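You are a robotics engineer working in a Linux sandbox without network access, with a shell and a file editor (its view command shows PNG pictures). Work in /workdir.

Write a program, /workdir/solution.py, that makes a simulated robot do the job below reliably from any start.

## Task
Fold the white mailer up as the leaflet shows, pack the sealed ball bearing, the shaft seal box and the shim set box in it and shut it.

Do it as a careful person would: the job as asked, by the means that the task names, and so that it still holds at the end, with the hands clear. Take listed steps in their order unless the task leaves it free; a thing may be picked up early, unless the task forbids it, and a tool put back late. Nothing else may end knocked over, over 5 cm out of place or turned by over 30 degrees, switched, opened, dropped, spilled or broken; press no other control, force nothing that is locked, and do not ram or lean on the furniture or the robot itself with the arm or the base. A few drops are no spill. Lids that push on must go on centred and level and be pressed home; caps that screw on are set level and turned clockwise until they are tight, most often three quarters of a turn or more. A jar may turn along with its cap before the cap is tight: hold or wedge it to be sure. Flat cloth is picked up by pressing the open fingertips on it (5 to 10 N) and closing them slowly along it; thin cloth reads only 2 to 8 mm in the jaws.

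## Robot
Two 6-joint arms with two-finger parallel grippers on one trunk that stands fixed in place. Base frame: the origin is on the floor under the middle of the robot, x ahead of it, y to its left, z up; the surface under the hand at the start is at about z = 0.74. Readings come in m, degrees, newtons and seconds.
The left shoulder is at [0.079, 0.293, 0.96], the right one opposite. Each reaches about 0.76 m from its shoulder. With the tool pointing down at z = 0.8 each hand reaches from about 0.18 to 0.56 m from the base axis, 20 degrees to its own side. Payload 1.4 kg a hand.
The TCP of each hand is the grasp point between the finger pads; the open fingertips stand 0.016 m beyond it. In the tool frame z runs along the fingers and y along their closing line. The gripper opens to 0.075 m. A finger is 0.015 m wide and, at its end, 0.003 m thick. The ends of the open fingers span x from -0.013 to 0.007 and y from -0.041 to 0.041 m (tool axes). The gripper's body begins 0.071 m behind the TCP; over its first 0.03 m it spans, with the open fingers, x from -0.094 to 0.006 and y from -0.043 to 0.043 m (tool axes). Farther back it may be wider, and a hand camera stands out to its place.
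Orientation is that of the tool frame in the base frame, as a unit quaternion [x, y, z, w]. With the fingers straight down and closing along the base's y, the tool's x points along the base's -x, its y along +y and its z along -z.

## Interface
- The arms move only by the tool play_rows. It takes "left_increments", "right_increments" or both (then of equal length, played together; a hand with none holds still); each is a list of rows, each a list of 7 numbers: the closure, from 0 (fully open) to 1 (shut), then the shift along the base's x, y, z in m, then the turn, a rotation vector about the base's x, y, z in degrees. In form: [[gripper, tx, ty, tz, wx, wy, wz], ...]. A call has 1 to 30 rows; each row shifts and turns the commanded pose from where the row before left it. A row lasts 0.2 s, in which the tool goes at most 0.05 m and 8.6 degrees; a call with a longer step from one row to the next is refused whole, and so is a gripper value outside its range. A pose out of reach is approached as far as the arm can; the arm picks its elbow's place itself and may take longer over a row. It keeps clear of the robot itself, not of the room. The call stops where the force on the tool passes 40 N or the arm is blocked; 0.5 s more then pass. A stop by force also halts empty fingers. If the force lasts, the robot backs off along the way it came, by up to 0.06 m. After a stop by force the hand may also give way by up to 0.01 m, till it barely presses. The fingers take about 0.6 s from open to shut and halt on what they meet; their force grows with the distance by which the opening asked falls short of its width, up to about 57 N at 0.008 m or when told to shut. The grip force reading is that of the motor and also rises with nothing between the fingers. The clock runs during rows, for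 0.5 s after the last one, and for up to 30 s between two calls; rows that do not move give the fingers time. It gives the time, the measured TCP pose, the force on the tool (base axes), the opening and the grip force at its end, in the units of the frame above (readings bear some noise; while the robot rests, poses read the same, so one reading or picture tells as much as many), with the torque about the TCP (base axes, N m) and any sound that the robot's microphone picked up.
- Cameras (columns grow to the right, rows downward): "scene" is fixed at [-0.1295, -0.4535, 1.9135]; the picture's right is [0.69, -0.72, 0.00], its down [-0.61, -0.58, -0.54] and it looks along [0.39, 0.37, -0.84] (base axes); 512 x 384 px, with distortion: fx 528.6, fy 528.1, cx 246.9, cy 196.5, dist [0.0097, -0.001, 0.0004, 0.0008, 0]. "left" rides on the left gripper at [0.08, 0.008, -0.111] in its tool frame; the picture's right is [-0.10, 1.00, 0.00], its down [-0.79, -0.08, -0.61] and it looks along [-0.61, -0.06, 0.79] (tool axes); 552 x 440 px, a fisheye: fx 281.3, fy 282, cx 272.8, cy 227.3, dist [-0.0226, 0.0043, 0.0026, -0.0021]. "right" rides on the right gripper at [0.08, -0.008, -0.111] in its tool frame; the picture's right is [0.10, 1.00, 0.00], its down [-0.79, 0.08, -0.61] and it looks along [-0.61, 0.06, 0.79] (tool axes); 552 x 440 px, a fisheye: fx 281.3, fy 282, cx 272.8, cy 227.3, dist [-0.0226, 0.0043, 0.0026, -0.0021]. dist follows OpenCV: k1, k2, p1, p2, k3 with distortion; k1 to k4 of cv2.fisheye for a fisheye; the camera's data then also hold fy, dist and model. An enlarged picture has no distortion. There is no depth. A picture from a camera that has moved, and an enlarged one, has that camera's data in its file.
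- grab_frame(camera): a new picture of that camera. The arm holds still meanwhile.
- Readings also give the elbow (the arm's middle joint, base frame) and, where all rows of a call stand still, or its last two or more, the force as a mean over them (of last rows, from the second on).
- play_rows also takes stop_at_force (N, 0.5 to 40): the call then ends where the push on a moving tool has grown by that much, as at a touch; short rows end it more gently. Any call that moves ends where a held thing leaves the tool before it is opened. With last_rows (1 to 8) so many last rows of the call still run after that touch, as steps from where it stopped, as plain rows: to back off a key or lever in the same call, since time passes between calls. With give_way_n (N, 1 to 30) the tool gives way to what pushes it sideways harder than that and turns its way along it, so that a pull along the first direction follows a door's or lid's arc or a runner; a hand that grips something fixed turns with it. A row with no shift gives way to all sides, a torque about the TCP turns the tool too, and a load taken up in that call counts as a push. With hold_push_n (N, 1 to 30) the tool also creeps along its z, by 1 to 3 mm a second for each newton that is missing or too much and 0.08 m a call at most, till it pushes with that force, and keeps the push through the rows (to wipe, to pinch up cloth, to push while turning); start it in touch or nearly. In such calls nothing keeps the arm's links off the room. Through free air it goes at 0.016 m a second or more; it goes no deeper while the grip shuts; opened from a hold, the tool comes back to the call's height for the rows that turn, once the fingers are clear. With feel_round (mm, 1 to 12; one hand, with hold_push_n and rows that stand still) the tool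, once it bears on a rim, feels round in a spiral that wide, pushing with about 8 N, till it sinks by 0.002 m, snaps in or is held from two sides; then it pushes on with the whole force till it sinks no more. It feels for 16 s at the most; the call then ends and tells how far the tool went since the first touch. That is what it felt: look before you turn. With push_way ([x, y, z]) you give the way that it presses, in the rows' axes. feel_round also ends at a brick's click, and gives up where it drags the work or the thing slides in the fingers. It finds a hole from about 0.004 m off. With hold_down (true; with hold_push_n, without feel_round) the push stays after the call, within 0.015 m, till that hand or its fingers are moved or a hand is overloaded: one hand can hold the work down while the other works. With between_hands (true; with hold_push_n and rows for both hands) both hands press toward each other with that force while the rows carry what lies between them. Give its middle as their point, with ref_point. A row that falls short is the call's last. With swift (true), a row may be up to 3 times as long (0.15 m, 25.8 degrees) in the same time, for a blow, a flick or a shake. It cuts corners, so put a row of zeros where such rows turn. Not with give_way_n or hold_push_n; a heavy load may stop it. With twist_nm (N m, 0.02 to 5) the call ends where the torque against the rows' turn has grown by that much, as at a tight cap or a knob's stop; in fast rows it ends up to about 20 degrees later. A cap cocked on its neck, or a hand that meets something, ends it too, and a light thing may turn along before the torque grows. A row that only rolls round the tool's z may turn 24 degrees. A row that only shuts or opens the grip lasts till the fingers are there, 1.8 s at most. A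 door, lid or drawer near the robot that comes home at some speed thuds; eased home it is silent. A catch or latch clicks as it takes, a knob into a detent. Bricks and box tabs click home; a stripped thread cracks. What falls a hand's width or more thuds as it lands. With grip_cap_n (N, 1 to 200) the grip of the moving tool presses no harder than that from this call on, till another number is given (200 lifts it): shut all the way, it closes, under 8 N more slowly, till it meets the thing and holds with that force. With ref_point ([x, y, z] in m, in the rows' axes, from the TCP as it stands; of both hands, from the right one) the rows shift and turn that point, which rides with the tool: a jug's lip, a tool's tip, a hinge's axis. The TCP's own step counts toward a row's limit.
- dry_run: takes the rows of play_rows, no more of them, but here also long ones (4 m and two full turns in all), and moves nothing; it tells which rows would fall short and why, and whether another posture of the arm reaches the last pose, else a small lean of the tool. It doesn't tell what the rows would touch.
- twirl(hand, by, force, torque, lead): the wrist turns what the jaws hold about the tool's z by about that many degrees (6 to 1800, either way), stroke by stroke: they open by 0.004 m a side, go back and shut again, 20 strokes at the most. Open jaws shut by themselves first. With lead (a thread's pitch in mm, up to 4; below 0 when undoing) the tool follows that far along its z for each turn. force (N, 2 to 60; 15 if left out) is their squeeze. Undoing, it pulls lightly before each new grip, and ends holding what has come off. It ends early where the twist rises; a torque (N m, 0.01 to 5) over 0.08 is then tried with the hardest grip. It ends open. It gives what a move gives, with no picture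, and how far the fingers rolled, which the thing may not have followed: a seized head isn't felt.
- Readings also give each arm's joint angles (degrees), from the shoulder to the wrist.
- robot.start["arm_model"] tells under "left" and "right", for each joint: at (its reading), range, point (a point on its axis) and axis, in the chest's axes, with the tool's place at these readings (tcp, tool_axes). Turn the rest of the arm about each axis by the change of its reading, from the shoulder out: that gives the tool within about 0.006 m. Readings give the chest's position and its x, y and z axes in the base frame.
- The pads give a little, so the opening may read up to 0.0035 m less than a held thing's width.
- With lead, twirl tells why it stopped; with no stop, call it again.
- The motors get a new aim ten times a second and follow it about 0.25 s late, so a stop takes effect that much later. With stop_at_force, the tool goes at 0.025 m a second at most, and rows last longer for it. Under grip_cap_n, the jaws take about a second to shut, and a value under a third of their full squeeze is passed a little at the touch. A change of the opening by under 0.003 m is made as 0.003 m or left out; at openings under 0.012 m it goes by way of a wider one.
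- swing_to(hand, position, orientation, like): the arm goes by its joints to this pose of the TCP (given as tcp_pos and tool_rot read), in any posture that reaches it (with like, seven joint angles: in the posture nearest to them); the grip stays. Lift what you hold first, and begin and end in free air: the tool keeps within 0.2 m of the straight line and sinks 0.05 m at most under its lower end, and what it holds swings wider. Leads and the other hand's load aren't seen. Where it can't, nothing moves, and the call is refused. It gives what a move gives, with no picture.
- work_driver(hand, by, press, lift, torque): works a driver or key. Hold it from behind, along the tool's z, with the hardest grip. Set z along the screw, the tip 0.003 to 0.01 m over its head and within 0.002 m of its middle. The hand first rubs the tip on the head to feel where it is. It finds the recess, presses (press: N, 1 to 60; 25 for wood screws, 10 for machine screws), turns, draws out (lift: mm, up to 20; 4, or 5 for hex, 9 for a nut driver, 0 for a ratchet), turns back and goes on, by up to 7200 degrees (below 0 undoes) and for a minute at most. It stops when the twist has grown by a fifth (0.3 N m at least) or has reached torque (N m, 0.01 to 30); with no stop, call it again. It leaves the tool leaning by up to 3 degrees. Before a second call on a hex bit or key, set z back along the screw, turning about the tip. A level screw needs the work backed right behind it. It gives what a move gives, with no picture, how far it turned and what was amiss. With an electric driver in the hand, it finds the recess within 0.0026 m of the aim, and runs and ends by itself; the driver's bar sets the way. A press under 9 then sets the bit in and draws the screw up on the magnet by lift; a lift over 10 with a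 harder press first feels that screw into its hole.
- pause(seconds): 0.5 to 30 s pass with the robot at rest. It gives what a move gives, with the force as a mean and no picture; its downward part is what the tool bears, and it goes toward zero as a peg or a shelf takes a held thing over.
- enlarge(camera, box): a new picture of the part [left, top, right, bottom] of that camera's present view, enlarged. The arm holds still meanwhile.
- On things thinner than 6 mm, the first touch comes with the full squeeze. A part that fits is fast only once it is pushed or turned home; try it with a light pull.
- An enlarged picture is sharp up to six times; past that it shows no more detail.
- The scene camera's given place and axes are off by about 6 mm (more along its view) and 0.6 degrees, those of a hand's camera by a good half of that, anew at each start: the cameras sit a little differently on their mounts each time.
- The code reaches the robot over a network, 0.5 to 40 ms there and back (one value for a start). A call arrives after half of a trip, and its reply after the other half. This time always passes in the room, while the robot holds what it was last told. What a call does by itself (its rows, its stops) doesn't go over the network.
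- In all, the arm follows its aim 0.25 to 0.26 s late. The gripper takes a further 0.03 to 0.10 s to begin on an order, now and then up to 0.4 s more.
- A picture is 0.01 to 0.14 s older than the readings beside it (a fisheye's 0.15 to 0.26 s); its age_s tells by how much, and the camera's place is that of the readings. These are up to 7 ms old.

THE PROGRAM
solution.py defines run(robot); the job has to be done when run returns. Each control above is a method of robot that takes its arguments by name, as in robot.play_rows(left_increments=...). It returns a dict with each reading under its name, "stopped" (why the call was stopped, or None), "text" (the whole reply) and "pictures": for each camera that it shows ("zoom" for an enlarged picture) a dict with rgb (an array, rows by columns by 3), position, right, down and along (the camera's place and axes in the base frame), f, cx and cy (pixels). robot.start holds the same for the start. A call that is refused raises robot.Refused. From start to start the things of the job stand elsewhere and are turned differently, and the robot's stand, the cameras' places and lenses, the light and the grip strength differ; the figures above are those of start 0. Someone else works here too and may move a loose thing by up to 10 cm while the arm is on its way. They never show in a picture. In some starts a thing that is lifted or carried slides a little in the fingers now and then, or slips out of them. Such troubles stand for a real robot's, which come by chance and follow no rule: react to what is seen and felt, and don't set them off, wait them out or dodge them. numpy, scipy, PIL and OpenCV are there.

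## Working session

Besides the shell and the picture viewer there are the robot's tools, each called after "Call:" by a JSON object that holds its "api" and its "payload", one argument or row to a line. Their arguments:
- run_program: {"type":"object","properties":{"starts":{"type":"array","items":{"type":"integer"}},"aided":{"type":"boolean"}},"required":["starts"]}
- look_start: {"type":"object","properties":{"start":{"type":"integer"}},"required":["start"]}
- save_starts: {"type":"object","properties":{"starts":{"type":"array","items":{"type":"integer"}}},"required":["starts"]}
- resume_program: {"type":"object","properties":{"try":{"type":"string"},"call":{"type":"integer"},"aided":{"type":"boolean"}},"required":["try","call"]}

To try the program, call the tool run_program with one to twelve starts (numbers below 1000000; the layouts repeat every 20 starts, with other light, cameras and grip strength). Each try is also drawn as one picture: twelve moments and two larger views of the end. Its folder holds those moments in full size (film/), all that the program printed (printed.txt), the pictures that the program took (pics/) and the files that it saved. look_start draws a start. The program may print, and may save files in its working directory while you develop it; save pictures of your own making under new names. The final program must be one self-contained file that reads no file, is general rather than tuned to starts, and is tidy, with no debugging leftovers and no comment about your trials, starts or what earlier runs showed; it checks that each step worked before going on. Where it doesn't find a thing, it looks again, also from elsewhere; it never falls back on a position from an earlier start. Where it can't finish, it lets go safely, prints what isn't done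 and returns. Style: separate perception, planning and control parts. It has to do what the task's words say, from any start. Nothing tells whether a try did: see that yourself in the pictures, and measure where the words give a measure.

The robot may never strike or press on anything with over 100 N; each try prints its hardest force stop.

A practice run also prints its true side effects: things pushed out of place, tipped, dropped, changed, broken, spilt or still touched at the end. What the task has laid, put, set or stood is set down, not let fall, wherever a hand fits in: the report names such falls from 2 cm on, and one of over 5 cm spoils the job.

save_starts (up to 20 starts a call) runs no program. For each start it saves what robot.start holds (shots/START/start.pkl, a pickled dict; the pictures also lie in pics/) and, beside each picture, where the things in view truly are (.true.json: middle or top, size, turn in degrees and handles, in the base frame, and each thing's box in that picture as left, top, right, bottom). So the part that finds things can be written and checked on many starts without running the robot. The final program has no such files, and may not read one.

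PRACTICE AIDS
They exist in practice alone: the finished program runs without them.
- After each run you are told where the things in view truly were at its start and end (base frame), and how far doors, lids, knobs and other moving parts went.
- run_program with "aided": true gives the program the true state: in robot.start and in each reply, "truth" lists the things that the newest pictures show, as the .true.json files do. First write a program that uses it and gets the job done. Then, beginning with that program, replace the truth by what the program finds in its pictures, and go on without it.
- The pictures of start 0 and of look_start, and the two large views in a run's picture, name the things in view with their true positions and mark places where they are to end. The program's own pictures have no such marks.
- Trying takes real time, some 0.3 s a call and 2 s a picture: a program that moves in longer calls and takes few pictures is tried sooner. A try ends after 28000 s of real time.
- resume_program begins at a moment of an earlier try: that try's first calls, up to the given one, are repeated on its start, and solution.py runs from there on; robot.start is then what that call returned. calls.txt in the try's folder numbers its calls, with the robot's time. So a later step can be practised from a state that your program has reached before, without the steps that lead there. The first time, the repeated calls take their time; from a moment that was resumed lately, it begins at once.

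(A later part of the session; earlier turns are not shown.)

View /workdir/tmp/a.png

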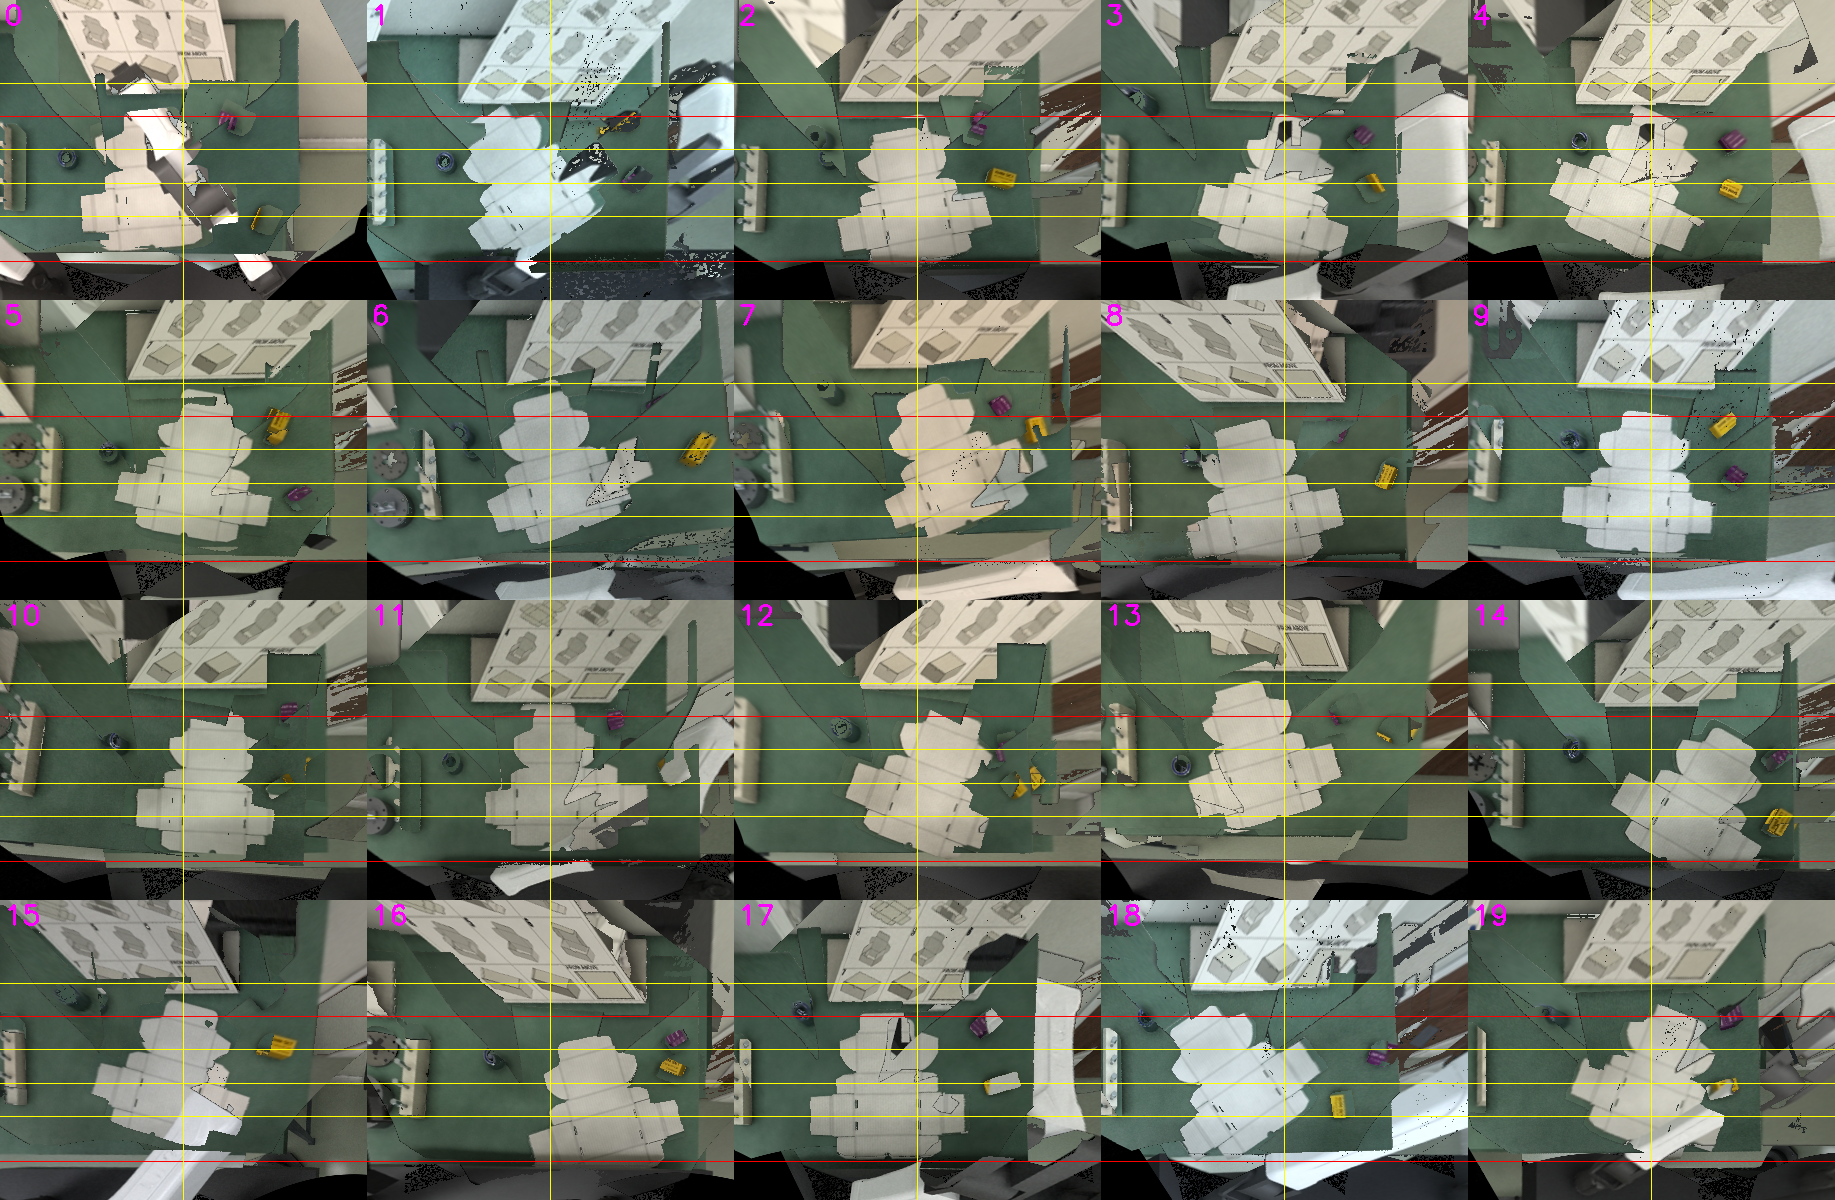

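```bash
cd /workdir && ls && ls runs && cat dev.py
```

```text
__pycache__
dev.py
model.py
pics
runs
shots
show.py
solution.py
start0
tmp
002_start7
003_start11
004_start5
005_start11
006_start11
007_start11
008_start11
009_start11
010_start11
011_start11
012_start11
013_start11
014_start11
import numpy as np, pickle, os, sys, time, json
from scipy.spatial.transform import Rotation as Rot
import cv2
np.set_printoptions(precision=4, suppress=True, linewidth=170)
HANDS=('left','right')
def rv(v): return Rot.from_rotvec(np.asarray(v,float)).as_matrix()
def rvd(v): return rv(np.radians(v))
def logR(R): return Rot.from_matrix(R).as_rotvec()
def T(R=np.eye(3),p=(0,0,0)):
    M=np.eye(4); M[:3,:3]=R; M[:3,3]=p; return M
def inv(M): return T(M[:3,:3].T,-M[:3,:3].T@M[:3,3])
def ap(M,P): return np.asarray(P,float)@M[:3,:3].T+M[:3,3]
def unit(v): v=np.asarray(v,float); return v/np.linalg.norm(v)
def frame(z,x):
    z=unit(z); x=np.asarray(x,float); x=unit(x-z*(x@z)); return np.column_stack([x,np.cross(z,x),z])
DOWN=frame([0,0,-1],[-1,0,0])
def Rz(d): return rvd([0,0,d])
def Ry(d): return rvd([0,d,0])
def Rx(d): return rvd([d,0,0])
J=[0,1,3,4,5,6]
class Kin:
    def __init__(s,m,chest):
        s.q0=np.radians(np.array(m['at'])[J]); s.lim=np.radians(np.array(m['range'])[J])
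        s.pt=np.array(m['point'])[J]+chest; s.ax=np.array([unit(m['axis'][j]) for j in J])
        U,_,V=np.linalg.svd(np.array(m['tool_axes']).T)
        s.M=T(U@V,np.array(m['tcp'])+chest)
    def chain(s,q):
        G=np.eye(4); pts=[];axs=[]
        for i in range(6):
            pts.append(ap(G,s.pt[i])); axs.append(G[:3,:3]@s.ax[i])
            R=cv2.Rodrigues(s.ax[i]*(q[i]-s.q0[i]))[0]; G=G@T(R,s.pt[i]-R@s.pt[i])
        return G@s.M,np.array(pts),np.array(axs)
    def fk(s,q): return s.chain(q)[0]
    def jac(s,q):
        M,p,a=s.chain(q); return M,np.vstack([np.cross(a,M[:3,3]-p).T,a.T])
    def ik(s,G,q=None,it=60):
        q=s.q0.copy() if q is None else q.copy()
        W=np.array([1,1,1,.2,.2,.2])
        for _ in range(it):
            M,Jm=s.jac(q); e=np.r_[G[:3,3]-M[:3,3],cv2.Rodrigues(G[:3,:3]@M[:3,:3].T)[0].ravel()]*W
            if np.linalg.norm(e)<2e-5: break
            Jw=Jm*W[:,None]; d=np.linalg.solve(Jw.T@Jw+1e-5*np.eye(6),Jw.T@e)
            d*=min(1,0.4/max(1e-9,abs(d).max())); q=np.clip(q+d,s.lim[:,0],s.lim[:,1])
        return q,np.linalg.norm(e)
def read_pose(r,h): return T(Rot.from_quat(r[h+'_tool_rot']).as_matrix(),r[h+'_tcp_pos'])
def read_q(r,h): return np.radians(np.array(r[h+'_joint angles'])[J])
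def cam_pose(p):
    U,_,V=np.linalg.svd(np.column_stack([p['right'],p['down'],p['along']])); return T(U@V,p['position'])
def project(p,P,C=None):
    C=cam_pose(p) if C is None else C
    X=ap(inv(C),P); m=p.get('model'); k=p.get('dist')
    if m=='fisheye':
        r=np.hypot(X[...,0],X[...,1])+1e-12; t=np.arctan2(r,X[...,2]); t2=t*t
        d=t*(1+t2*(k[0]+t2*(k[1]+t2*(k[2]+t2*k[3]))))/r; x=X[...,0]*d; y=X[...,1]*d
    else:
        z=np.maximum(X[...,2],1e-3); x=X[...,0]/z; y=X[...,1]/z
        if m=='radial':
            r2=x*x+y*y; d=1+r2*(k[0]+r2*(k[1]+r2*k[4]))
            x,y=x*d+2*k[2]*x*y+k[3]*(r2+2*x*x), y*d+k[2]*(r2+2*y*y)+2*k[3]*x*y
    return np.stack([p['f']*x+p['cx'],p.get('fy',p['f'])*y+p['cy']],-1)
def lerpT(A,B,t):
    return T(rv(t*logR(B[:3,:3]@A[:3,:3].T))@A[:3,:3],A[:3,3]*(1-t)+B[:3,3]*t)
class Dev:
    def __init__(s,robot,state=None):
        s.robot=robot; s.r=robot.start; s.log=[]; s.f=open('log.txt','w'); s.truth={}; s.n=0
        s.cmd={h:read_pose(s.r,h) for h in HANDS}; s.g={h:round(1-s.r[h+'_gripper_width']/0.075,2) for h in HANDS}
        s.g={h:min(1,max(0,v)) for h,v in s.g.items()}
        if 'arm_model' in s.r: s.kin={h:Kin(s.r['arm_model'][h],np.array(s.r['chest position'])) for h in HANDS}
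        s.upd(s.r)
    def p(s,*a): print(*a,file=s.f,flush=True)
    def upd(s,r):
        for t in r.get('truth',[]) or []: s.truth[t['name'].replace('white mailer ','')]=t
    def pose(s,h): return read_pose(s.r,h)
    def F(s,h): return np.array(s.r[h+'_wrist_force'])
    def rows(s,h,poses,gs):
        out=[];A=s.cmd[h]
        for B,g in zip(poses,gs):
            out.append([float(g)]+list(map(float,B[:3,3]-A[:3,3]))+list(map(float,np.degrees(logR(B[:3,:3]@A[:3,:3].T))))); A=B
        return out
    def play(s,paths,grips=None,**kw):
        n=max(len(v) for v in paths.values()); grips=grips or {}
        for i in range(0,n,30):
            a={};end={}
            for h,P in paths.items():
                P=(list(P)+[P[-1]]*n)[:n][i:i+30]; g=grips.get(h,s.g[h]); g=[g]*n if np.isscalar(g) else (list(g)+[g[-1]]*n)[:n]
                a[h+'_increments']=s.rows(h,P,g[i:i+30]); end[h]=(P[-1],g[i:i+30][-1])
            r=s.robot.play_rows(**a,**kw); s.r=r; s.n+=1
            for h in paths: s.cmd[h],s.g[h]=end[h]
            s.log.append(('move',{k:v for k,v in r.items() if k not in('pictures','truth')},dict(s.cmd),kw))
            note=[x for x in r['text'].split('\n') if not x.startswith(('left_','right_','chest','time')) and 'allow a turn' not in x]
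            if note: s.p('  NOTE',note)
            if any('out of reach' in x for x in note): r['stopped']=r['stopped'] or 'reach'
            if r['stopped']:
                s.p('  STOPPED',r['stopped'])
                for h in paths: s.cmd[h]=s.pose(h)
                break
        return s.r
    def seg(s,A,B,step=0.03,deg=7):
        n=int(max(1,np.ceil(max(np.linalg.norm(B[:3,3]-A[:3,3])/step,np.degrees(np.linalg.norm(logR(B[:3,:3]@A[:3,:3].T)))/deg)-1e-6)))
        return [lerpT(A,B,(i+1)/n) for i in range(n)]
    def via(s,h,Ts,step=0.03,deg=7):
        out=[];A=s.cmd[h]
        for B in Ts: out+=s.seg(A,B,step,deg); A=B
        return out
    def go(s,step=0.03,deg=7,grips=None,kw={},**tg):
        return s.play({h:s.via(h,v if isinstance(v,list) else [v],step,deg) for h,v in tg.items()},grips,**kw)
    def settle(s,h,G,n=3,tol=0.0012):
        for _ in range(n):
            M=s.pose(h); e=G[:3,3]-M[:3,3]
            if np.linalg.norm(e)<tol: break
            C=s.cmd[h].copy(); C[:3,3]+=e; C[:3,:3]=rv(0.7*logR(G[:3,:3]@M[:3,:3].T))@C[:3,:3]; s.go(**{h:C})
    def grip(s,h,g,n=3,**kw): return s.play({h:[s.cmd[h]]*n},{h:g},**kw)
    def pic(s,cam,box=None,tag=''):
        r=s.robot.grab_frame(camera=cam) if box is None else s.robot.enlarge(camera=cam,box=[int(b) for b in box])
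        s.upd(r); p=dict(list(r['pictures'].values())[0]); s.n+=1
        s.log.append(('pic',cam,p,r.get('truth'),{k:v for k,v in s.r.items() if k not in('pictures','truth')},tag)); return p
    def angles(s):
        ab=lambda n:''.join(w[0] for w in n.split()).upper()
        return ' '.join(f"{ab(n)}={t['now']:.0f}" for n,t in s.truth.items() if 'now' in t and abs(t['now'])>0.5)+f" box {s.truth['white mailer']['centre']} {s.truth['white mailer']['yaw']} t{s.truth['white mailer']['tilt']}"
    def save(s): pickle.dump((s.robot.start,s.log),open('log.pkl','wb'))
def box_frame(truth):
    t=truth['white mailer']; return T(Rz(t['yaw']+90),[t['centre'][0],t['centre'][1],0.74])
def montage(ims,cols,path,scale=1):
    h=max(i.shape[0] for i in ims); w=max(i.shape[1] for i in ims); rows=-(-len(ims)//cols)
    M=np.zeros((rows*h,cols*w,3),np.uint8)
    for k,i in enumerate(ims): M[k//cols*h:k//cols*h+i.shape[0],k%cols*w:k%cols*w+i.shape[1]]=i[...,:3]
    if scale!=1: M=cv2.resize(M,None,fx=scale,fy=scale,interpolation=cv2.INTER_AREA if scale<1 else cv2.INTER_CUBIC)
    cv2.imwrite(path,M[...,::-1])
def last_run():
    import glob; return sorted(glob.glob('/workdir/runs/*'))[-1]

KP=np.array([75,75,75,10,10,10.]); DEAD=np.radians([0.35,1.4,0.9,0.8,1.0,0.6]); SAG=np.radians([0,.03,.08,1.0,1.0,.8])
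def grav(K,q):
    M,p,a=K.chain(q); ms=[(1.5,(p[1]+p[2])/2,1),(1.0,(p[2]+p[3])/2,2),(.45,p[3],3),(.4,p[4],4),(.7,ap(M,[-.04,0,-.1]),5)]
    return np.array([sum(np.cross(c-p[j],[0,0,-9.81*m])@a[j] for m,c,l in ms if l>=j) for j in range(6)])
class Ctl(Dev):
    """true-pose control with joint friction feed-forward"""
    def __init__(s,robot,off,start=None):
        super().__init__(robot)
        st=pickle.load(open(f'/workdir/shots/{start}/start.pkl','rb')) if 'arm_model' not in robot.start else robot.start
        s.kin={h:Kin(st['arm_model'][h],np.array(st['chest position'])) for h in HANDS}
        s.off={h:np.radians(off[h]) for h in HANDS}
        s.qd={h:read_q(s.r,h) for h in HANDS}; s.dir={h:np.zeros(6) for h in HANDS}; s.bias={h:np.zeros(6) for h in HANDS}
        s.force={h:np.zeros(3) for h in HANDS}; s.pt={h:np.array([0,0,.016]) for h in HANDS}
        s.goal={h:s.true(h) for h in HANDS}; s.B=box_frame(s.truth) if 'white mailer' in s.truth else None
    def true(s,h,q=None):
        q=read_q(s.r,h) if q is None else q; K=s.kin[h]; return K.fk(q+s.off[h]+SAG*grav(K,q))
    def solve(s,h,G,q):
        K=s.kin[h]; e=s.off[h]+SAG*grav(K,q); qt,err=K.ik(G,q+e); q=qt-e
        if err>2e-3 or (q<K.lim[:,0]+.02).any() or (q>K.lim[:,1]-.02).any(): s.p('  REACH',h,round(err,4),np.degrees(q).round(0))
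        return np.clip(q,K.lim[:,0]+.03,K.lim[:,1]-.03)
    def mv(s,step=0.02,deg=5,grips=None,kw={},ff=True,force={},**tg):
        paths={}
        for h,Ts in tg.items():
            Ts=Ts if isinstance(Ts,list) else [Ts]; A=s.goal[h]; P=[]
            for G in Ts: P+=s.seg(A,G,step,deg); A=G
            s.goal[h]=A; out=[]; q=s.qd[h]; last=s.cmd[h]
            F0=s.force[h]; F1=s.B[:3,:3]@np.array(force[h],float) if h in force else F0; s.force[h]=F1
            if h in force: P=P+[P[-1]]*max(0,3-len(P))
            for i,G in enumerate(P):
                qn=s.solve(h,G,q); dq=qn-q; q=qn
                if ff: s.dir[h]=np.clip(s.dir[h]+dq/np.radians(.15),-1,1)
                F=F0+(F1-F0)*min(1,(i+1)/3); M,Jm=s.kin[h].jac(q); tau=Jm.T@np.r_[F,np.cross(M[:3,:3]@s.pt[h],F)]
                C=s.kin[h].fk(q+DEAD*s.dir[h]+s.bias[h]+tau/KP); out+=s.seg(last,C,.045,8); last=C
            s.qd[h]=q; paths[h]=out
        r=s.play(paths,grips,**kw)
        if r['stopped']:
            for h in tg: s.sync(h)
        return r
    def sync(s,h):
        s.qd[h]=read_q(s.r,h); s.dir[h]=np.zeros(6); s.bias[h]=np.zeros(6); s.goal[h]=s.true(h); s.cmd[h]=s.pose(h)
    def fix(s,*hs,n=3,tol=0.001):
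        for _ in range(n):
            paths={}
            for h in hs:
                e=s.qd[h]-read_q(s.r,h)
                if np.linalg.norm(s.true(h)[:3,3]-s.goal[h][:3,3])<tol: continue
                for j in range(6):
                    if abs(e[j])<np.radians(.12): continue
                    if np.sign(e[j])*s.dir[h][j]>.99: s.bias[h][j]+=e[j]*.9
                    else: s.dir[h][j]=np.sign(e[j]); s.bias[h][j]+=e[j]*.3
                paths[h]=s.seg(s.cmd[h],s.kin[h].fk(s.qd[h]+DEAD*s.dir[h]+s.bias[h]),.045,8); paths[h]+=paths[h][-1:]
            if not paths: break
            s.play(paths)
    def tip(s,h,pt=(0,0,.016)): return ap(inv(s.B),ap(s.true(h),pt))*1e3
    def at(s,R,p,pt=(0,0,.016)):
        R=s.B[:3,:3]@R; return T(R,ap(s.B,np.array(p)/1e3)-R@np.array(pt))
    def st(s,tag,h,pt=(0,0,.016),cam=None):
        if cam:
            for c in cam.split(): s.pic(c,tag=tag)
        s.p(f"{tag} {h[0]} tip {s.tip(h,pt).round(1)} goal {(ap(inv(s.B),ap(s.goal[h],pt))*1e3).round(0)} F {s.F(h)} w {s.r[h+'_gripper_width']}",s.angles() if cam else '')
OFF11={'left':[-1.1,0.5,-0.6,2.7,2.9,0.3],'right':[-0.1,-1.0,0.9,-1.6,-0.3,-0.4]}
```

```bash
cd /workdir && cat model.py && cat solution.py && cat show.py
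```

```text
from dev import *
from scipy.ndimage import map_coordinates
TH=0.0026
def mir(P): return [(u,-v) for u,v in P][::-1]
def sym(P): return P+mir(P)
def flipu(P): return [(-u,v) for u,v in P][::-1]
EAR=[(64.6,94.8),(122,94.8),(120.1,127.5),(106,152.3),(69,152.3),(64.6,148.2)]
WING=[(127.2,86.8),(237.4,86.8),(218.3,140.7),(176.6,140.7),(161.8,132),(150.8,124.2),(139.6,114.2),(132.6,105.2),(128.4,96.2)]
# name: parent, hinge point, hinge axis, outline
PANELS={'base':(None,None,None,[(-61.5,-98.3),(61.5,-98.3),(61.5,98.3),(-61.5,98.3)]),
 'F':('base',(-61.5,0),(0,1),sym([(-113.3,0.01),(-115,6.4),(-119,10.2),(-124.2,11.5),(-124.2,95),(-61.5,95)])[::-1]),
 'B':('base',(61.5,0),(0,-1),[(61.5,-95),(124.8,-95),(124.8,95),(61.5,95)]),
 'L':('B',(124.8,0),(0,-1),[(124.8,-87.3),(244,-87.3),(244,87.3),(124.8,87.3)]),
 'T':('L',(244,0),(0,-1),sym([(300.6,60.6),(298.8,69.2),(293.8,76.6),(286.6,81.2),(278.4,82.7),(244,82.7)]))}
for s,sg in (('l',1),('r',-1)):
    f=(lambda P:P) if sg>0 else mir
    PANELS[s+'FE']=('F',(0,sg*94.8),(sg,0),f(flipu(EAR)))
    PANELS[s+'BE']=('B',(0,sg*94.8),(sg,0),f(EAR))
    PANELS[s+'O']=('base',(0,sg*98.3),(sg,0),f([(-61.5,98.3),(61.5,98.3),(62.8,104.5),(62.8,161.4),(-62.8,161.4),(-62.8,104.5)]))
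    PANELS[s+'T']=(s+'O',(0,sg*161.4),(sg,0),f([(-58.6,161.4),(58.6,161.4),(58.5,168),(-58.5,168)]))
    PANELS[s+'I']=(s+'T',(0,sg*168),(sg,0),f([(-58.5,168),(58.5,168),(55.8,228.9),(-55.8,228.9)]))
    PANELS[s+'W']=('L',(0,sg*86.8),(sg,0),f(WING))
NAMES={'F':'front wall','B':'back wall','L':'lid','T':'tuck'}
for s,w in (('l','left'),('r','right')):
    NAMES.update({s+'FE':w+' front ear',s+'BE':w+' back ear',s+'O':w+' outer wall',s+'T':w+' wall top',s+'I':w+' inner wall',s+'W':w+' lid wing'})
def panel_frames(ang):
    Fr={'base':np.eye(4)}
    for n,(par,pt,ax,_) in PANELS.items():
        if par is None: continue
        R=rvd(np.array([*ax,0.])*ang.get(n,0)); p=np.array([pt[0]/1e3,pt[1]/1e3,TH/2]); Fr[n]=Fr[par]@T(R,p-R@p)
    return Fr
HALF=[(-113.3,0),(-115,6.4),(-119,10.2),(-124.2,11.5),(-124.2,95),(-122,96.5),(-120.1,127.5),(-106,152.3),(-69,152.3),(-64.6,148.2),None,(-62.8,153),(-62.8,161.4),(-58.6,162),(-55.8,228.9),(-45,228.9),None,(-19,228.9),(19,228.9),None,(45,228.9),(55.8,228.9),(58.6,162),(62.8,161.4),(62.8,153),None,(64.6,148.2),(69,152.3),(106,152.3),(120.1,127.5),(121.3,108),None,(132.6,105.2),(139.6,114.2),(150.8,124.2),(161.8,132),(176.6,140.7),(218.3,140.7),(237.2,88),(244,87.3),None,(246,82.7),(278.4,82.7),(286.6,81.2),(293.8,76.6),(298.8,69.2),(300.6,60.6),(300.6,0)]
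def outline_samples(step=5.):
    P=[];N=[]
    for a,b in zip(HALF[:-1],HALF[1:]):
        if a is None or b is None: continue
        a=np.array(a);b=np.array(b);L=np.linalg.norm(b-a); n=int(round(L/step))
        t=(b-a)/L
        for i in range(n):
            p=a+(b-a)*(i+.5)/n
            for sg in (1,-1): P.append([p[0]/1e3,sg*p[1]/1e3,TH]); N.append([-t[1],sg*t[0],0])
    return np.array(P),np.array(N)
OP,ON=outline_samples()
def fit_flat(p,C,ranges=(30,20,12,8,5,3,3),show=None):
    """C: camera pose in box frame (initial). returns refined, rms px, n"""
    rgb=p['rgb'].astype(np.float32); g=(rgb[...,0]+rgb[...,2])/2; g=cv2.GaussianBlur(g,(0,0),.7); H,W=g.shape
    for rg in ranges:
        q=project(p,OP,C); tq=project(p,OP+np.cross(ON,[0,0,1])*1e-3,C)-q; n=np.stack([-tq[:,1],tq[:,0]],1); n/=np.linalg.norm(n,axis=1)[:,None]
        n*=np.sign(((project(p,OP+ON*1e-3,C)-q)*n).sum(1))[:,None]
        s=np.arange(-rg-3,rg+3.01,.5); S=q[:,None]+n[:,None]*s[None,:,None]
        I=map_coordinates(g,[S[...,1],S[...,0]],order=1,mode='nearest')
        Gm=map_coordinates(rgb[...,1],[S[...,1],S[...,0]],order=1,mode='nearest')
        hi=np.percentile(g,90)
        d=(I[:,:-4]-I[:,4:]); sc=s[2:-2]
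        i=np.argmax(d[:,4:-4],1)+4; k=np.arange(len(q)); a,b,c=d[k,i-1],d[k,i],d[k,i+1]
        off=sc[i]+.5*np.clip(.5*(a-c)/np.minimum(a-2*b+c,-1e-6),-1,1)
        out=np.minimum(i+2+8,I.shape[1]-1)
        ok=(b>25)&(q[:,0]>4)&(q[:,0]<W-5)&(q[:,1]>4)&(q[:,1]<H-5)&(Gm[k,out]>I[k,out]*1.12)
        tgt=q+n*off[:,None]
        for it in range(4):
            q0=project(p,OP[ok],C); r=((q0-tgt[ok])*n[ok]).sum(1)
            Jm=np.stack([((project(p,OP[ok],C@T(rv(e[:3]),e[3:]))-q0)*n[ok]).sum(1)/1e-5 for e in np.eye(6)*1e-5],1)
            w=1/(1+(r/max(.5,rg/5))**2); A=Jm.T@(Jm*w[:,None])+np.diag([1,1,1,10,10,10])*rg*30
            x=-np.linalg.solve(A,Jm.T@(w*r)); C=C@T(rv(x[:3]),x[3:])
    inl=abs(r)<1
    if show is not None:
        im=p['rgb'].copy()
        for a,o in zip(project(p,OP,C),ok): cv2.circle(im,tuple(int(round(z*8)) for z in a),6,(255,0,0) if o else (0,0,255),-1,shift=3)
        show.append(im)
    return C,float(np.sqrt(np.mean(r[inl]**2))),int(inl.sum()),int(ok.sum())
import sys; sys.path.insert(0,'/workdir')
from dev import *
def run(robot):
    d=Ctl(robot,OFF11)
    try: exp(d)
    finally: d.save()
def exp(d):
    RL=Rx(-40)@DOWN
    lo=(0,-0.0375,0.016); d.pt['right']=np.array(lo)
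    RR=Rx(20)@DOWN
    U=88
    d.mv(left=d.at(RL,[80,70,30]),right=d.at(RR,[U,-162,30],lo),grips={'left':1})
    d.mv(left=d.at(RL,[80,70,8]),right=d.at(RR,[U,-162,8],lo),step=.01)
    d.fix('left','right')
    d.mv(left=d.at(RL,[80,70,2]),step=.004); d.mv(left=d.at(RL,[80,70,2]),force={'left':[0,0,-12]})
    def arc(a,r): return [U,-94.8-r*np.cos(np.radians(a)),r*np.sin(np.radians(a))+1.3]
    for k in range(3):
        d.mv(right=[d.at(RR,[U,-160,6],lo),d.at(RR,[U,-160,-1.5],lo)],step=.004)
        d.st(f'down','right',lo)
        d.mv(right=d.at(RR,[U,-151,-1],lo),force={'right':[0,7,0]},step=.003)
        d.st(f'in','right',lo)
        d.mv(right=[d.at(RR,arc(a,57.5),lo) for a in range(5,61,5)],step=.005,force={'right':[0,5,0]})
        d.st(f'up','right',lo,'right')
        if d.truth['right back ear']['now']>30: break
        d.mv(right=d.at(RR,[U,-165,30],lo),force={'right':[0,0,0]})
    d.mv(right=[d.at(RR,[U,-150,30],lo)],step=.01,force={'right':[0,0,0]})
    d.mv(right=[d.at(RR,[U,-150,5],lo)],step=.01)
    d.st(f'rel','right',lo,'right')
    for a in (70,90,110,130,150,170,170):
        P=[d.at(RR,arc(b,42),lo) for b in range(10,a+1,10)]
        d.mv(right=P,step=.01)
        d.st(f'fold{a}','right',lo,'right')
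        d.mv(right=P[::-1][:-2],step=.015)
        d.st(f'rel','right',lo,'right')
        d.robot.pause(seconds=10)
        d.st(f'wait','right',lo,'right')
    for i in range(2):
        d.robot.pause(seconds=30)
        d.st(f'wait','right',lo,'right')
    d.mv(right=P,step=.01); d.robot.pause(seconds=30)
    d.mv(right=P[::-1][:-2],step=.015)
    d.st(f'rel after hold','right',lo,'right'); d.robot.pause(seconds=30);d.st(f'wait','right',lo,'right')
import sys; sys.path.insert(0,'/workdir')
from dev import *
import argparse
a=argparse.ArgumentParser(); a.add_argument('-r',default=None); a.add_argument('-i',default=None); a.add_argument('-c',default=None); a.add_argument('-n',type=int,default=4); a.add_argument('-s',type=float,default=.7); a.add_argument('-crop',default=None); a.add_argument('-t',default=None); a=a.parse_args()
import glob
run=last_run() if a.r is None else glob.glob(f'/workdir/runs/{a.r}*')[0]
st,log=pickle.load(open(run+'/log.pkl','rb'))
P=[l for l in log if l[0]=='pic' and (a.c is None or l[1] in a.c.split(',')) and (a.t is None or l[5] in a.t.split(','))]
idx=list(range(len(P)))
if a.i: idx=eval('idx['+a.i+']') if ':' in a.i else [idx[int(x)] for x in a.i.split(',')]
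ims=[]
for i in idx:
    im=P[i][2]['rgb'].copy()
    if a.crop: x0,y0,x1,y1=map(int,a.crop.split(',')); im=im[y0:y1,x0:x1].copy()
    cv2.putText(im,f'{i} {P[i][1][0]} {P[i][5]}',(4,18),0,.6,(255,255,0),2); ims.append(im)
montage(ims,a.n,'/workdir/tmp/a.png',a.s); print(run,len(P))
```

View /workdir/start0/pics/000_scene.png

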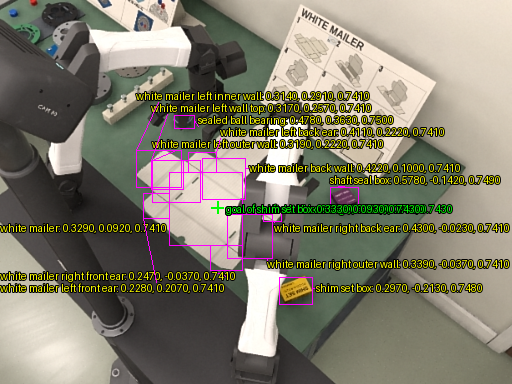

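```bash
cd /workdir && cat runs/014_start11/log.txt | cut -c1-220; ls runs/014_start11; cat runs/014_start11/printed.txt | head; python3 -c "
import pickle,json
st,log=pickle.load(open('runs/014_start11/log.pkl','rb'))
for t in st['truth']: print(t)
"; ls pics tmp
```

```text
down r tip [  87.9 -160.4   -0.1] goal [  88. -160.   -1.] F [ 0.9 -1.8  5.7] w 0.075 
in r tip [  89.  -146.6    0.3] goal [  88. -151.   -1.] F [-2.8 -7.5  1.3] w 0.075 
up r tip [ 92.4 -99.5  51.7] goal [  88. -124.   51.] F [ 0.7 -0.5 -0.7] w 0.075 RBE=4 box [0.332, 0.001, 0.742] -90.0 t0
down r tip [  87.2 -155.1    0.1] goal [  88. -160.   -1.] F [ 0.8 -0.4  2.8] w 0.075 
in r tip [  87.8 -145.4    0.5] goal [  88. -151.   -1.] F [-3.7 -8.7  3.1] w 0.075 
up r tip [  89.4 -107.8   45.6] goal [  88. -124.   51.] F [ 0.1 -0.9 -2. ] w 0.075 RBE=71 box [0.332, 0.001, 0.742] -90.0 t0
rel r tip [  85.2 -145.4    4.7] goal [  88. -150.    5.] F [ 0.7 -0.2  1.2] w 0.075 RBE=34 box [0.332, 0.001, 0.742] -90.0 t0
fold70 r tip [  87.  -114.5   30.5] goal [  88. -109.   41.] F [-0.9 -1.2 -2.4] w 0.075 RBE=60 box [0.332, 0.001, 0.742] -90.0 t0
rel r tip [  86.  -131.7   20.9] goal [  88. -131.   22.] F [0.8 0.5 0.9] w 0.075 RBE=42 box [0.332, 0.001, 0.742] -90.0 t0
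wait r tip [  86.  -131.7   20.9] goal [  88. -131.   22.] F [0.8 0.5 0.9] w 0.075 RBE=42 box [0.332, 0.001, 0.742] -90.0 t0
fold90 r tip [  86.9 -100.9   37.3] goal [ 88. -95.  43.] F [-1.9 -2.1 -0.5] w 0.075 RBE=78 box [0.332, 0.001, 0.742] -90.0 t0
rel r tip [  85.4 -130.5   20.7] goal [  88. -131.   22.] F [-0.6  0.   1. ] w 0.075 RBE=43 box [0.332, 0.001, 0.742] -90.0 t0
wait r tip [  85.4 -130.5   20.7] goal [  88. -131.   22.] F [-0.6  0.   1. ] w 0.075 RBE=43 box [0.332, 0.001, 0.742] -90.0 t0
fold110 r tip [ 88.  -86.7  38.3] goal [ 88. -80.  41.] F [-3.1 -3.1 -0.8] w 0.075 RBE=99 box [0.332, 0.001, 0.742] -90.0 t0
rel r tip [  87.5 -129.1   22. ] goal [  88. -131.   22.] F [-0.2 -0.4  0.3] w 0.075 RBE=49 box [0.332, 0.001, 0.742] -90.0 t0
wait r tip [  87.5 -129.1   22. ] goal [  88. -131.   22.] F [-0.2 -0.4  0.3] w 0.075 RBE=49 box [0.332, 0.001, 0.742] -90.0 t0
fold130 r tip [ 88.2 -72.1  33.1] goal [ 88. -68.  33.] F [-1.8 -2.2  1.3] w 0.075 RBE=124 box [0.332, 0.001, 0.742] -90.0 t0
rel r tip [  87.4 -130.    20.9] goal [  88. -131.   22.] F [0.7 0.8 0.8] w 0.075 RBE=63 box [0.332, 0.001, 0.742] -90.0 t0
wait r tip [  87.4 -130.    20.9] goal [  88. -131.   22.] F [0.7 0.8 0.8] w 0.075 RBE=63 box [0.332, 0.001, 0.742] -90.0 t0
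fold150 r tip [ 88.7 -60.9  23.3] goal [ 88. -58.  22.] F [-2.6 -2.7  1.3] w 0.075 RBE=146 box [0.332, 0.001, 0.742] -90.0 t0
rel r tip [  87.3 -130.1   20.6] goal [  88. -131.   22.] F [1.3 2.2 1. ] w 0.075 RBE=75 box [0.332, 0.001, 0.742] -90.0 t0
wait r tip [  87.3 -130.1   20.6] goal [  88. -131.   22.] F [1.3 2.2 1. ] w 0.075 RBE=75 box [0.332, 0.001, 0.742] -90.0 t0
fold170 r tip [ 88.3 -54.7  10.3] goal [ 88. -53.   9.] F [-2.1 -0.8  1.4] w 0.075 RBE=168 box [0.332, 0.001, 0.742] -90.0 t0
rel r tip [  84.7 -131.6   18.8] goal [  88. -131.   22.] F [0.8 0.8 1. ] w 0.075 RBE=88 box [0.332, 0.001, 0.742] -90.0 t0
wait r tip [  84.7 -131.6   18.8] goal [  88. -131.   22.] F [0.8 0.8 1. ] w 0.075 RBE=88 box [0.332, 0.001, 0.742] -90.0 t0
fold170 r tip [ 88.  -55.7   9.7] goal [ 88. -53.   9.] F [-2.  -1.9  1.2] w 0.075 RBE=169 box [0.332, 0.001, 0.742] -90.0 t0
rel r tip [  85.7 -131.8   19.2] goal [  88. -131.   22.] F [-0.6  0.4  0.8] w 0.075 RBE=92 box [0.332, 0.001, 0.742] -90.0 t0
wait r tip [  85.7 -131.8   19.2] goal [  88. -131.   22.] F [-0.6  0.4  0.8] w 0.075 RBE=92 box [0.332, 0.001, 0.742] -90.0 t0
wait r tip [  85.7 -131.8   19.2] goal [  88. -131.   22.] F [-0.6  0.4  0.8] w 0.075 RBE=92 box [0.332, 0.001, 0.742] -90.0 t0
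wait r tip [  85.7 -131.8   19.2] goal [  88. -131.   22.] F [-0.6  0.4  0.8] w 0.075 RBE=92 box [0.332, 0.001, 0.742] -90.0 t0
rel after hold r tip [  87.4 -129.9   21.9] goal [  88. -131.   22.] F [0.4 1.1 0.4] w 0.075 RBE=101 box [0.332, 0.001, 0.742] -90.0 t0
wait r tip [  87.4 -129.9   21.9] goal [  88. -131.   22.] F [0.4 1.1 0.4] w 0.075 RBE=101 box [0.332, 0.001, 0.742] -90.0 t0
calls.txt
film
film.png
log.pkl
log.txt
pics
printed.txt
solution.py
{'name': 'white mailer', 'centre': [0.331, -0.001, 0.741], 'size': [0.196, 0.123, 0.003], 'yaw': -90.0, 'tilt': 0, 'foot_top_z': [0.74, 0.743]}
{'name': 'sealed ball bearing', 'centre': [0.477, 0.334, 0.75], 'size': [0.055, 0.055, 0.02], 'yaw': -121.0, 'tilt': 0, 'foot_top_z': [0.74, 0.76]}
{'name': 'white mailer inside', 'top': [0.335, -0.001, 0.743], 'size': [0.152, 0.096], 'yaw': -90.0}
{'name': 'shaft seal box', 'centre': [0.584, -0.193, 0.749], 'size': [0.05, 0.05, 0.018], 'yaw': -78.0, 'tilt': 0, 'foot_top_z': [0.74, 0.758]}
{'name': 'shim set box', 'centre': [0.42, -0.291, 0.748], 'size': [0.07, 0.04, 0.017], 'yaw': 17.0, 'tilt': 0, 'foot_top_z': [0.74, 0.757]}
{'name': 'white mailer right outer wall', 'centre': [0.331, -0.131, 0.741], 'moves': 'turns', 'axis': [-1.0, 0.0, 0.0], 'pivot': [0.331, -0.099, 0.741], 'now': 0.0, 'shut_open': [90.0, 0.0]}
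{'name': 'white mailer right wall top', 'centre': [0.331, -0.166, 0.741], 'moves': 'turns', 'axis': [-1.0, 0.0, 0.0], 'pivot': [0.331, -0.162, 0.741], 'now': 0.0, 'shut_open': [90.0, 0.0]}
{'name': 'white mailer right front ear', 'centre': [0.239, -0.123, 0.741], 'handles': [[0.243, -0.145, 0.741]], 'moves': 'turns', 'axis': [-1.0, 0.0, 0.0], 'pivot': [0.237, -0.096, 0.741], 'now': -0.0, 'shut_open': [90.0, 0.0]}
{'name': 'white mailer right inner wall', 'centre': [0.331, -0.2, 0.741], 'handles': [[0.331, -0.223, 0.741]], 'moves': 'turns', 'axis': [-1.0, 0.0, 0.0], 'pivot': [0.331, -0.169, 0.741], 'now': 0.0, 'shut_open': [90.0, 0.0]}
{'name': 'white mailer right back ear', 'centre': [0.423, -0.123, 0.741], 'handles': [[0.419, -0.145, 0.741]], 'moves': 'turns', 'axis': [-1.0, 0.0, 0.0], 'pivot': [0.425, -0.096, 0.741], 'now': 0.0, 'shut_open': [90.0, 0.0]}
{'name': 'white mailer left front ear', 'centre': [0.24, 0.122, 0.741], 'handles': [[0.244, 0.144, 0.741]], 'moves': 'turns', 'axis': [1.0, 0.0, 0.0], 'pivot': [0.238, 0.094, 0.741], 'now': -0.0, 'shut_open': [90.0, 0.0]}
{'name': 'white mailer front wall', 'centre': [0.238, -0.001, 0.741], 'moves': 'turns', 'axis': [0.0, 1.0, 0.0], 'pivot': [0.27, -0.001, 0.741], 'now': 0.0, 'shut_open': [90.0, 0.0]}
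{'name': 'white mailer left outer wall', 'centre': [0.331, 0.129, 0.741], 'moves': 'turns', 'axis': [1.0, 0.0, 0.0], 'pivot': [0.331, 0.097, 0.741], 'now': 0.0, 'shut_open': [90.0, 0.0]}
{'name': 'white mailer left wall top', 'centre': [0.331, 0.164, 0.741], 'moves': 'turns', 'axis': [1.0, 0.0, 0.0], 'pivot': [0.331, 0.16, 0.741], 'now': 0.0, 'shut_open': [90.0, 0.0]}
{'name': 'white mailer back wall', 'centre': [0.424, -0.001, 0.741], 'moves': 'turns', 'axis': [0.0, -1.0, 0.0], 'pivot': [0.393, -0.001, 0.741], 'now': -0.0, 'shut_open': [90.0, 0.0]}
{'name': 'white mailer left inner wall', 'centre': [0.332, 0.198, 0.741], 'handles': [[0.332, 0.221, 0.741]], 'moves': 'turns', 'axis': [1.0, 0.0, 0.0], 'pivot': [0.331, 0.167, 0.741], 'now': 0.0, 'shut_open': [90.0, 0.0]}
pics:

tmp:
a.png
cal.pkl
cal1.py
cal2.py
fitgeo.py
fr.py
kp.py
rect.npy
rect.png
scenes0.png
scenes1.png
survey.py
v1.py
```

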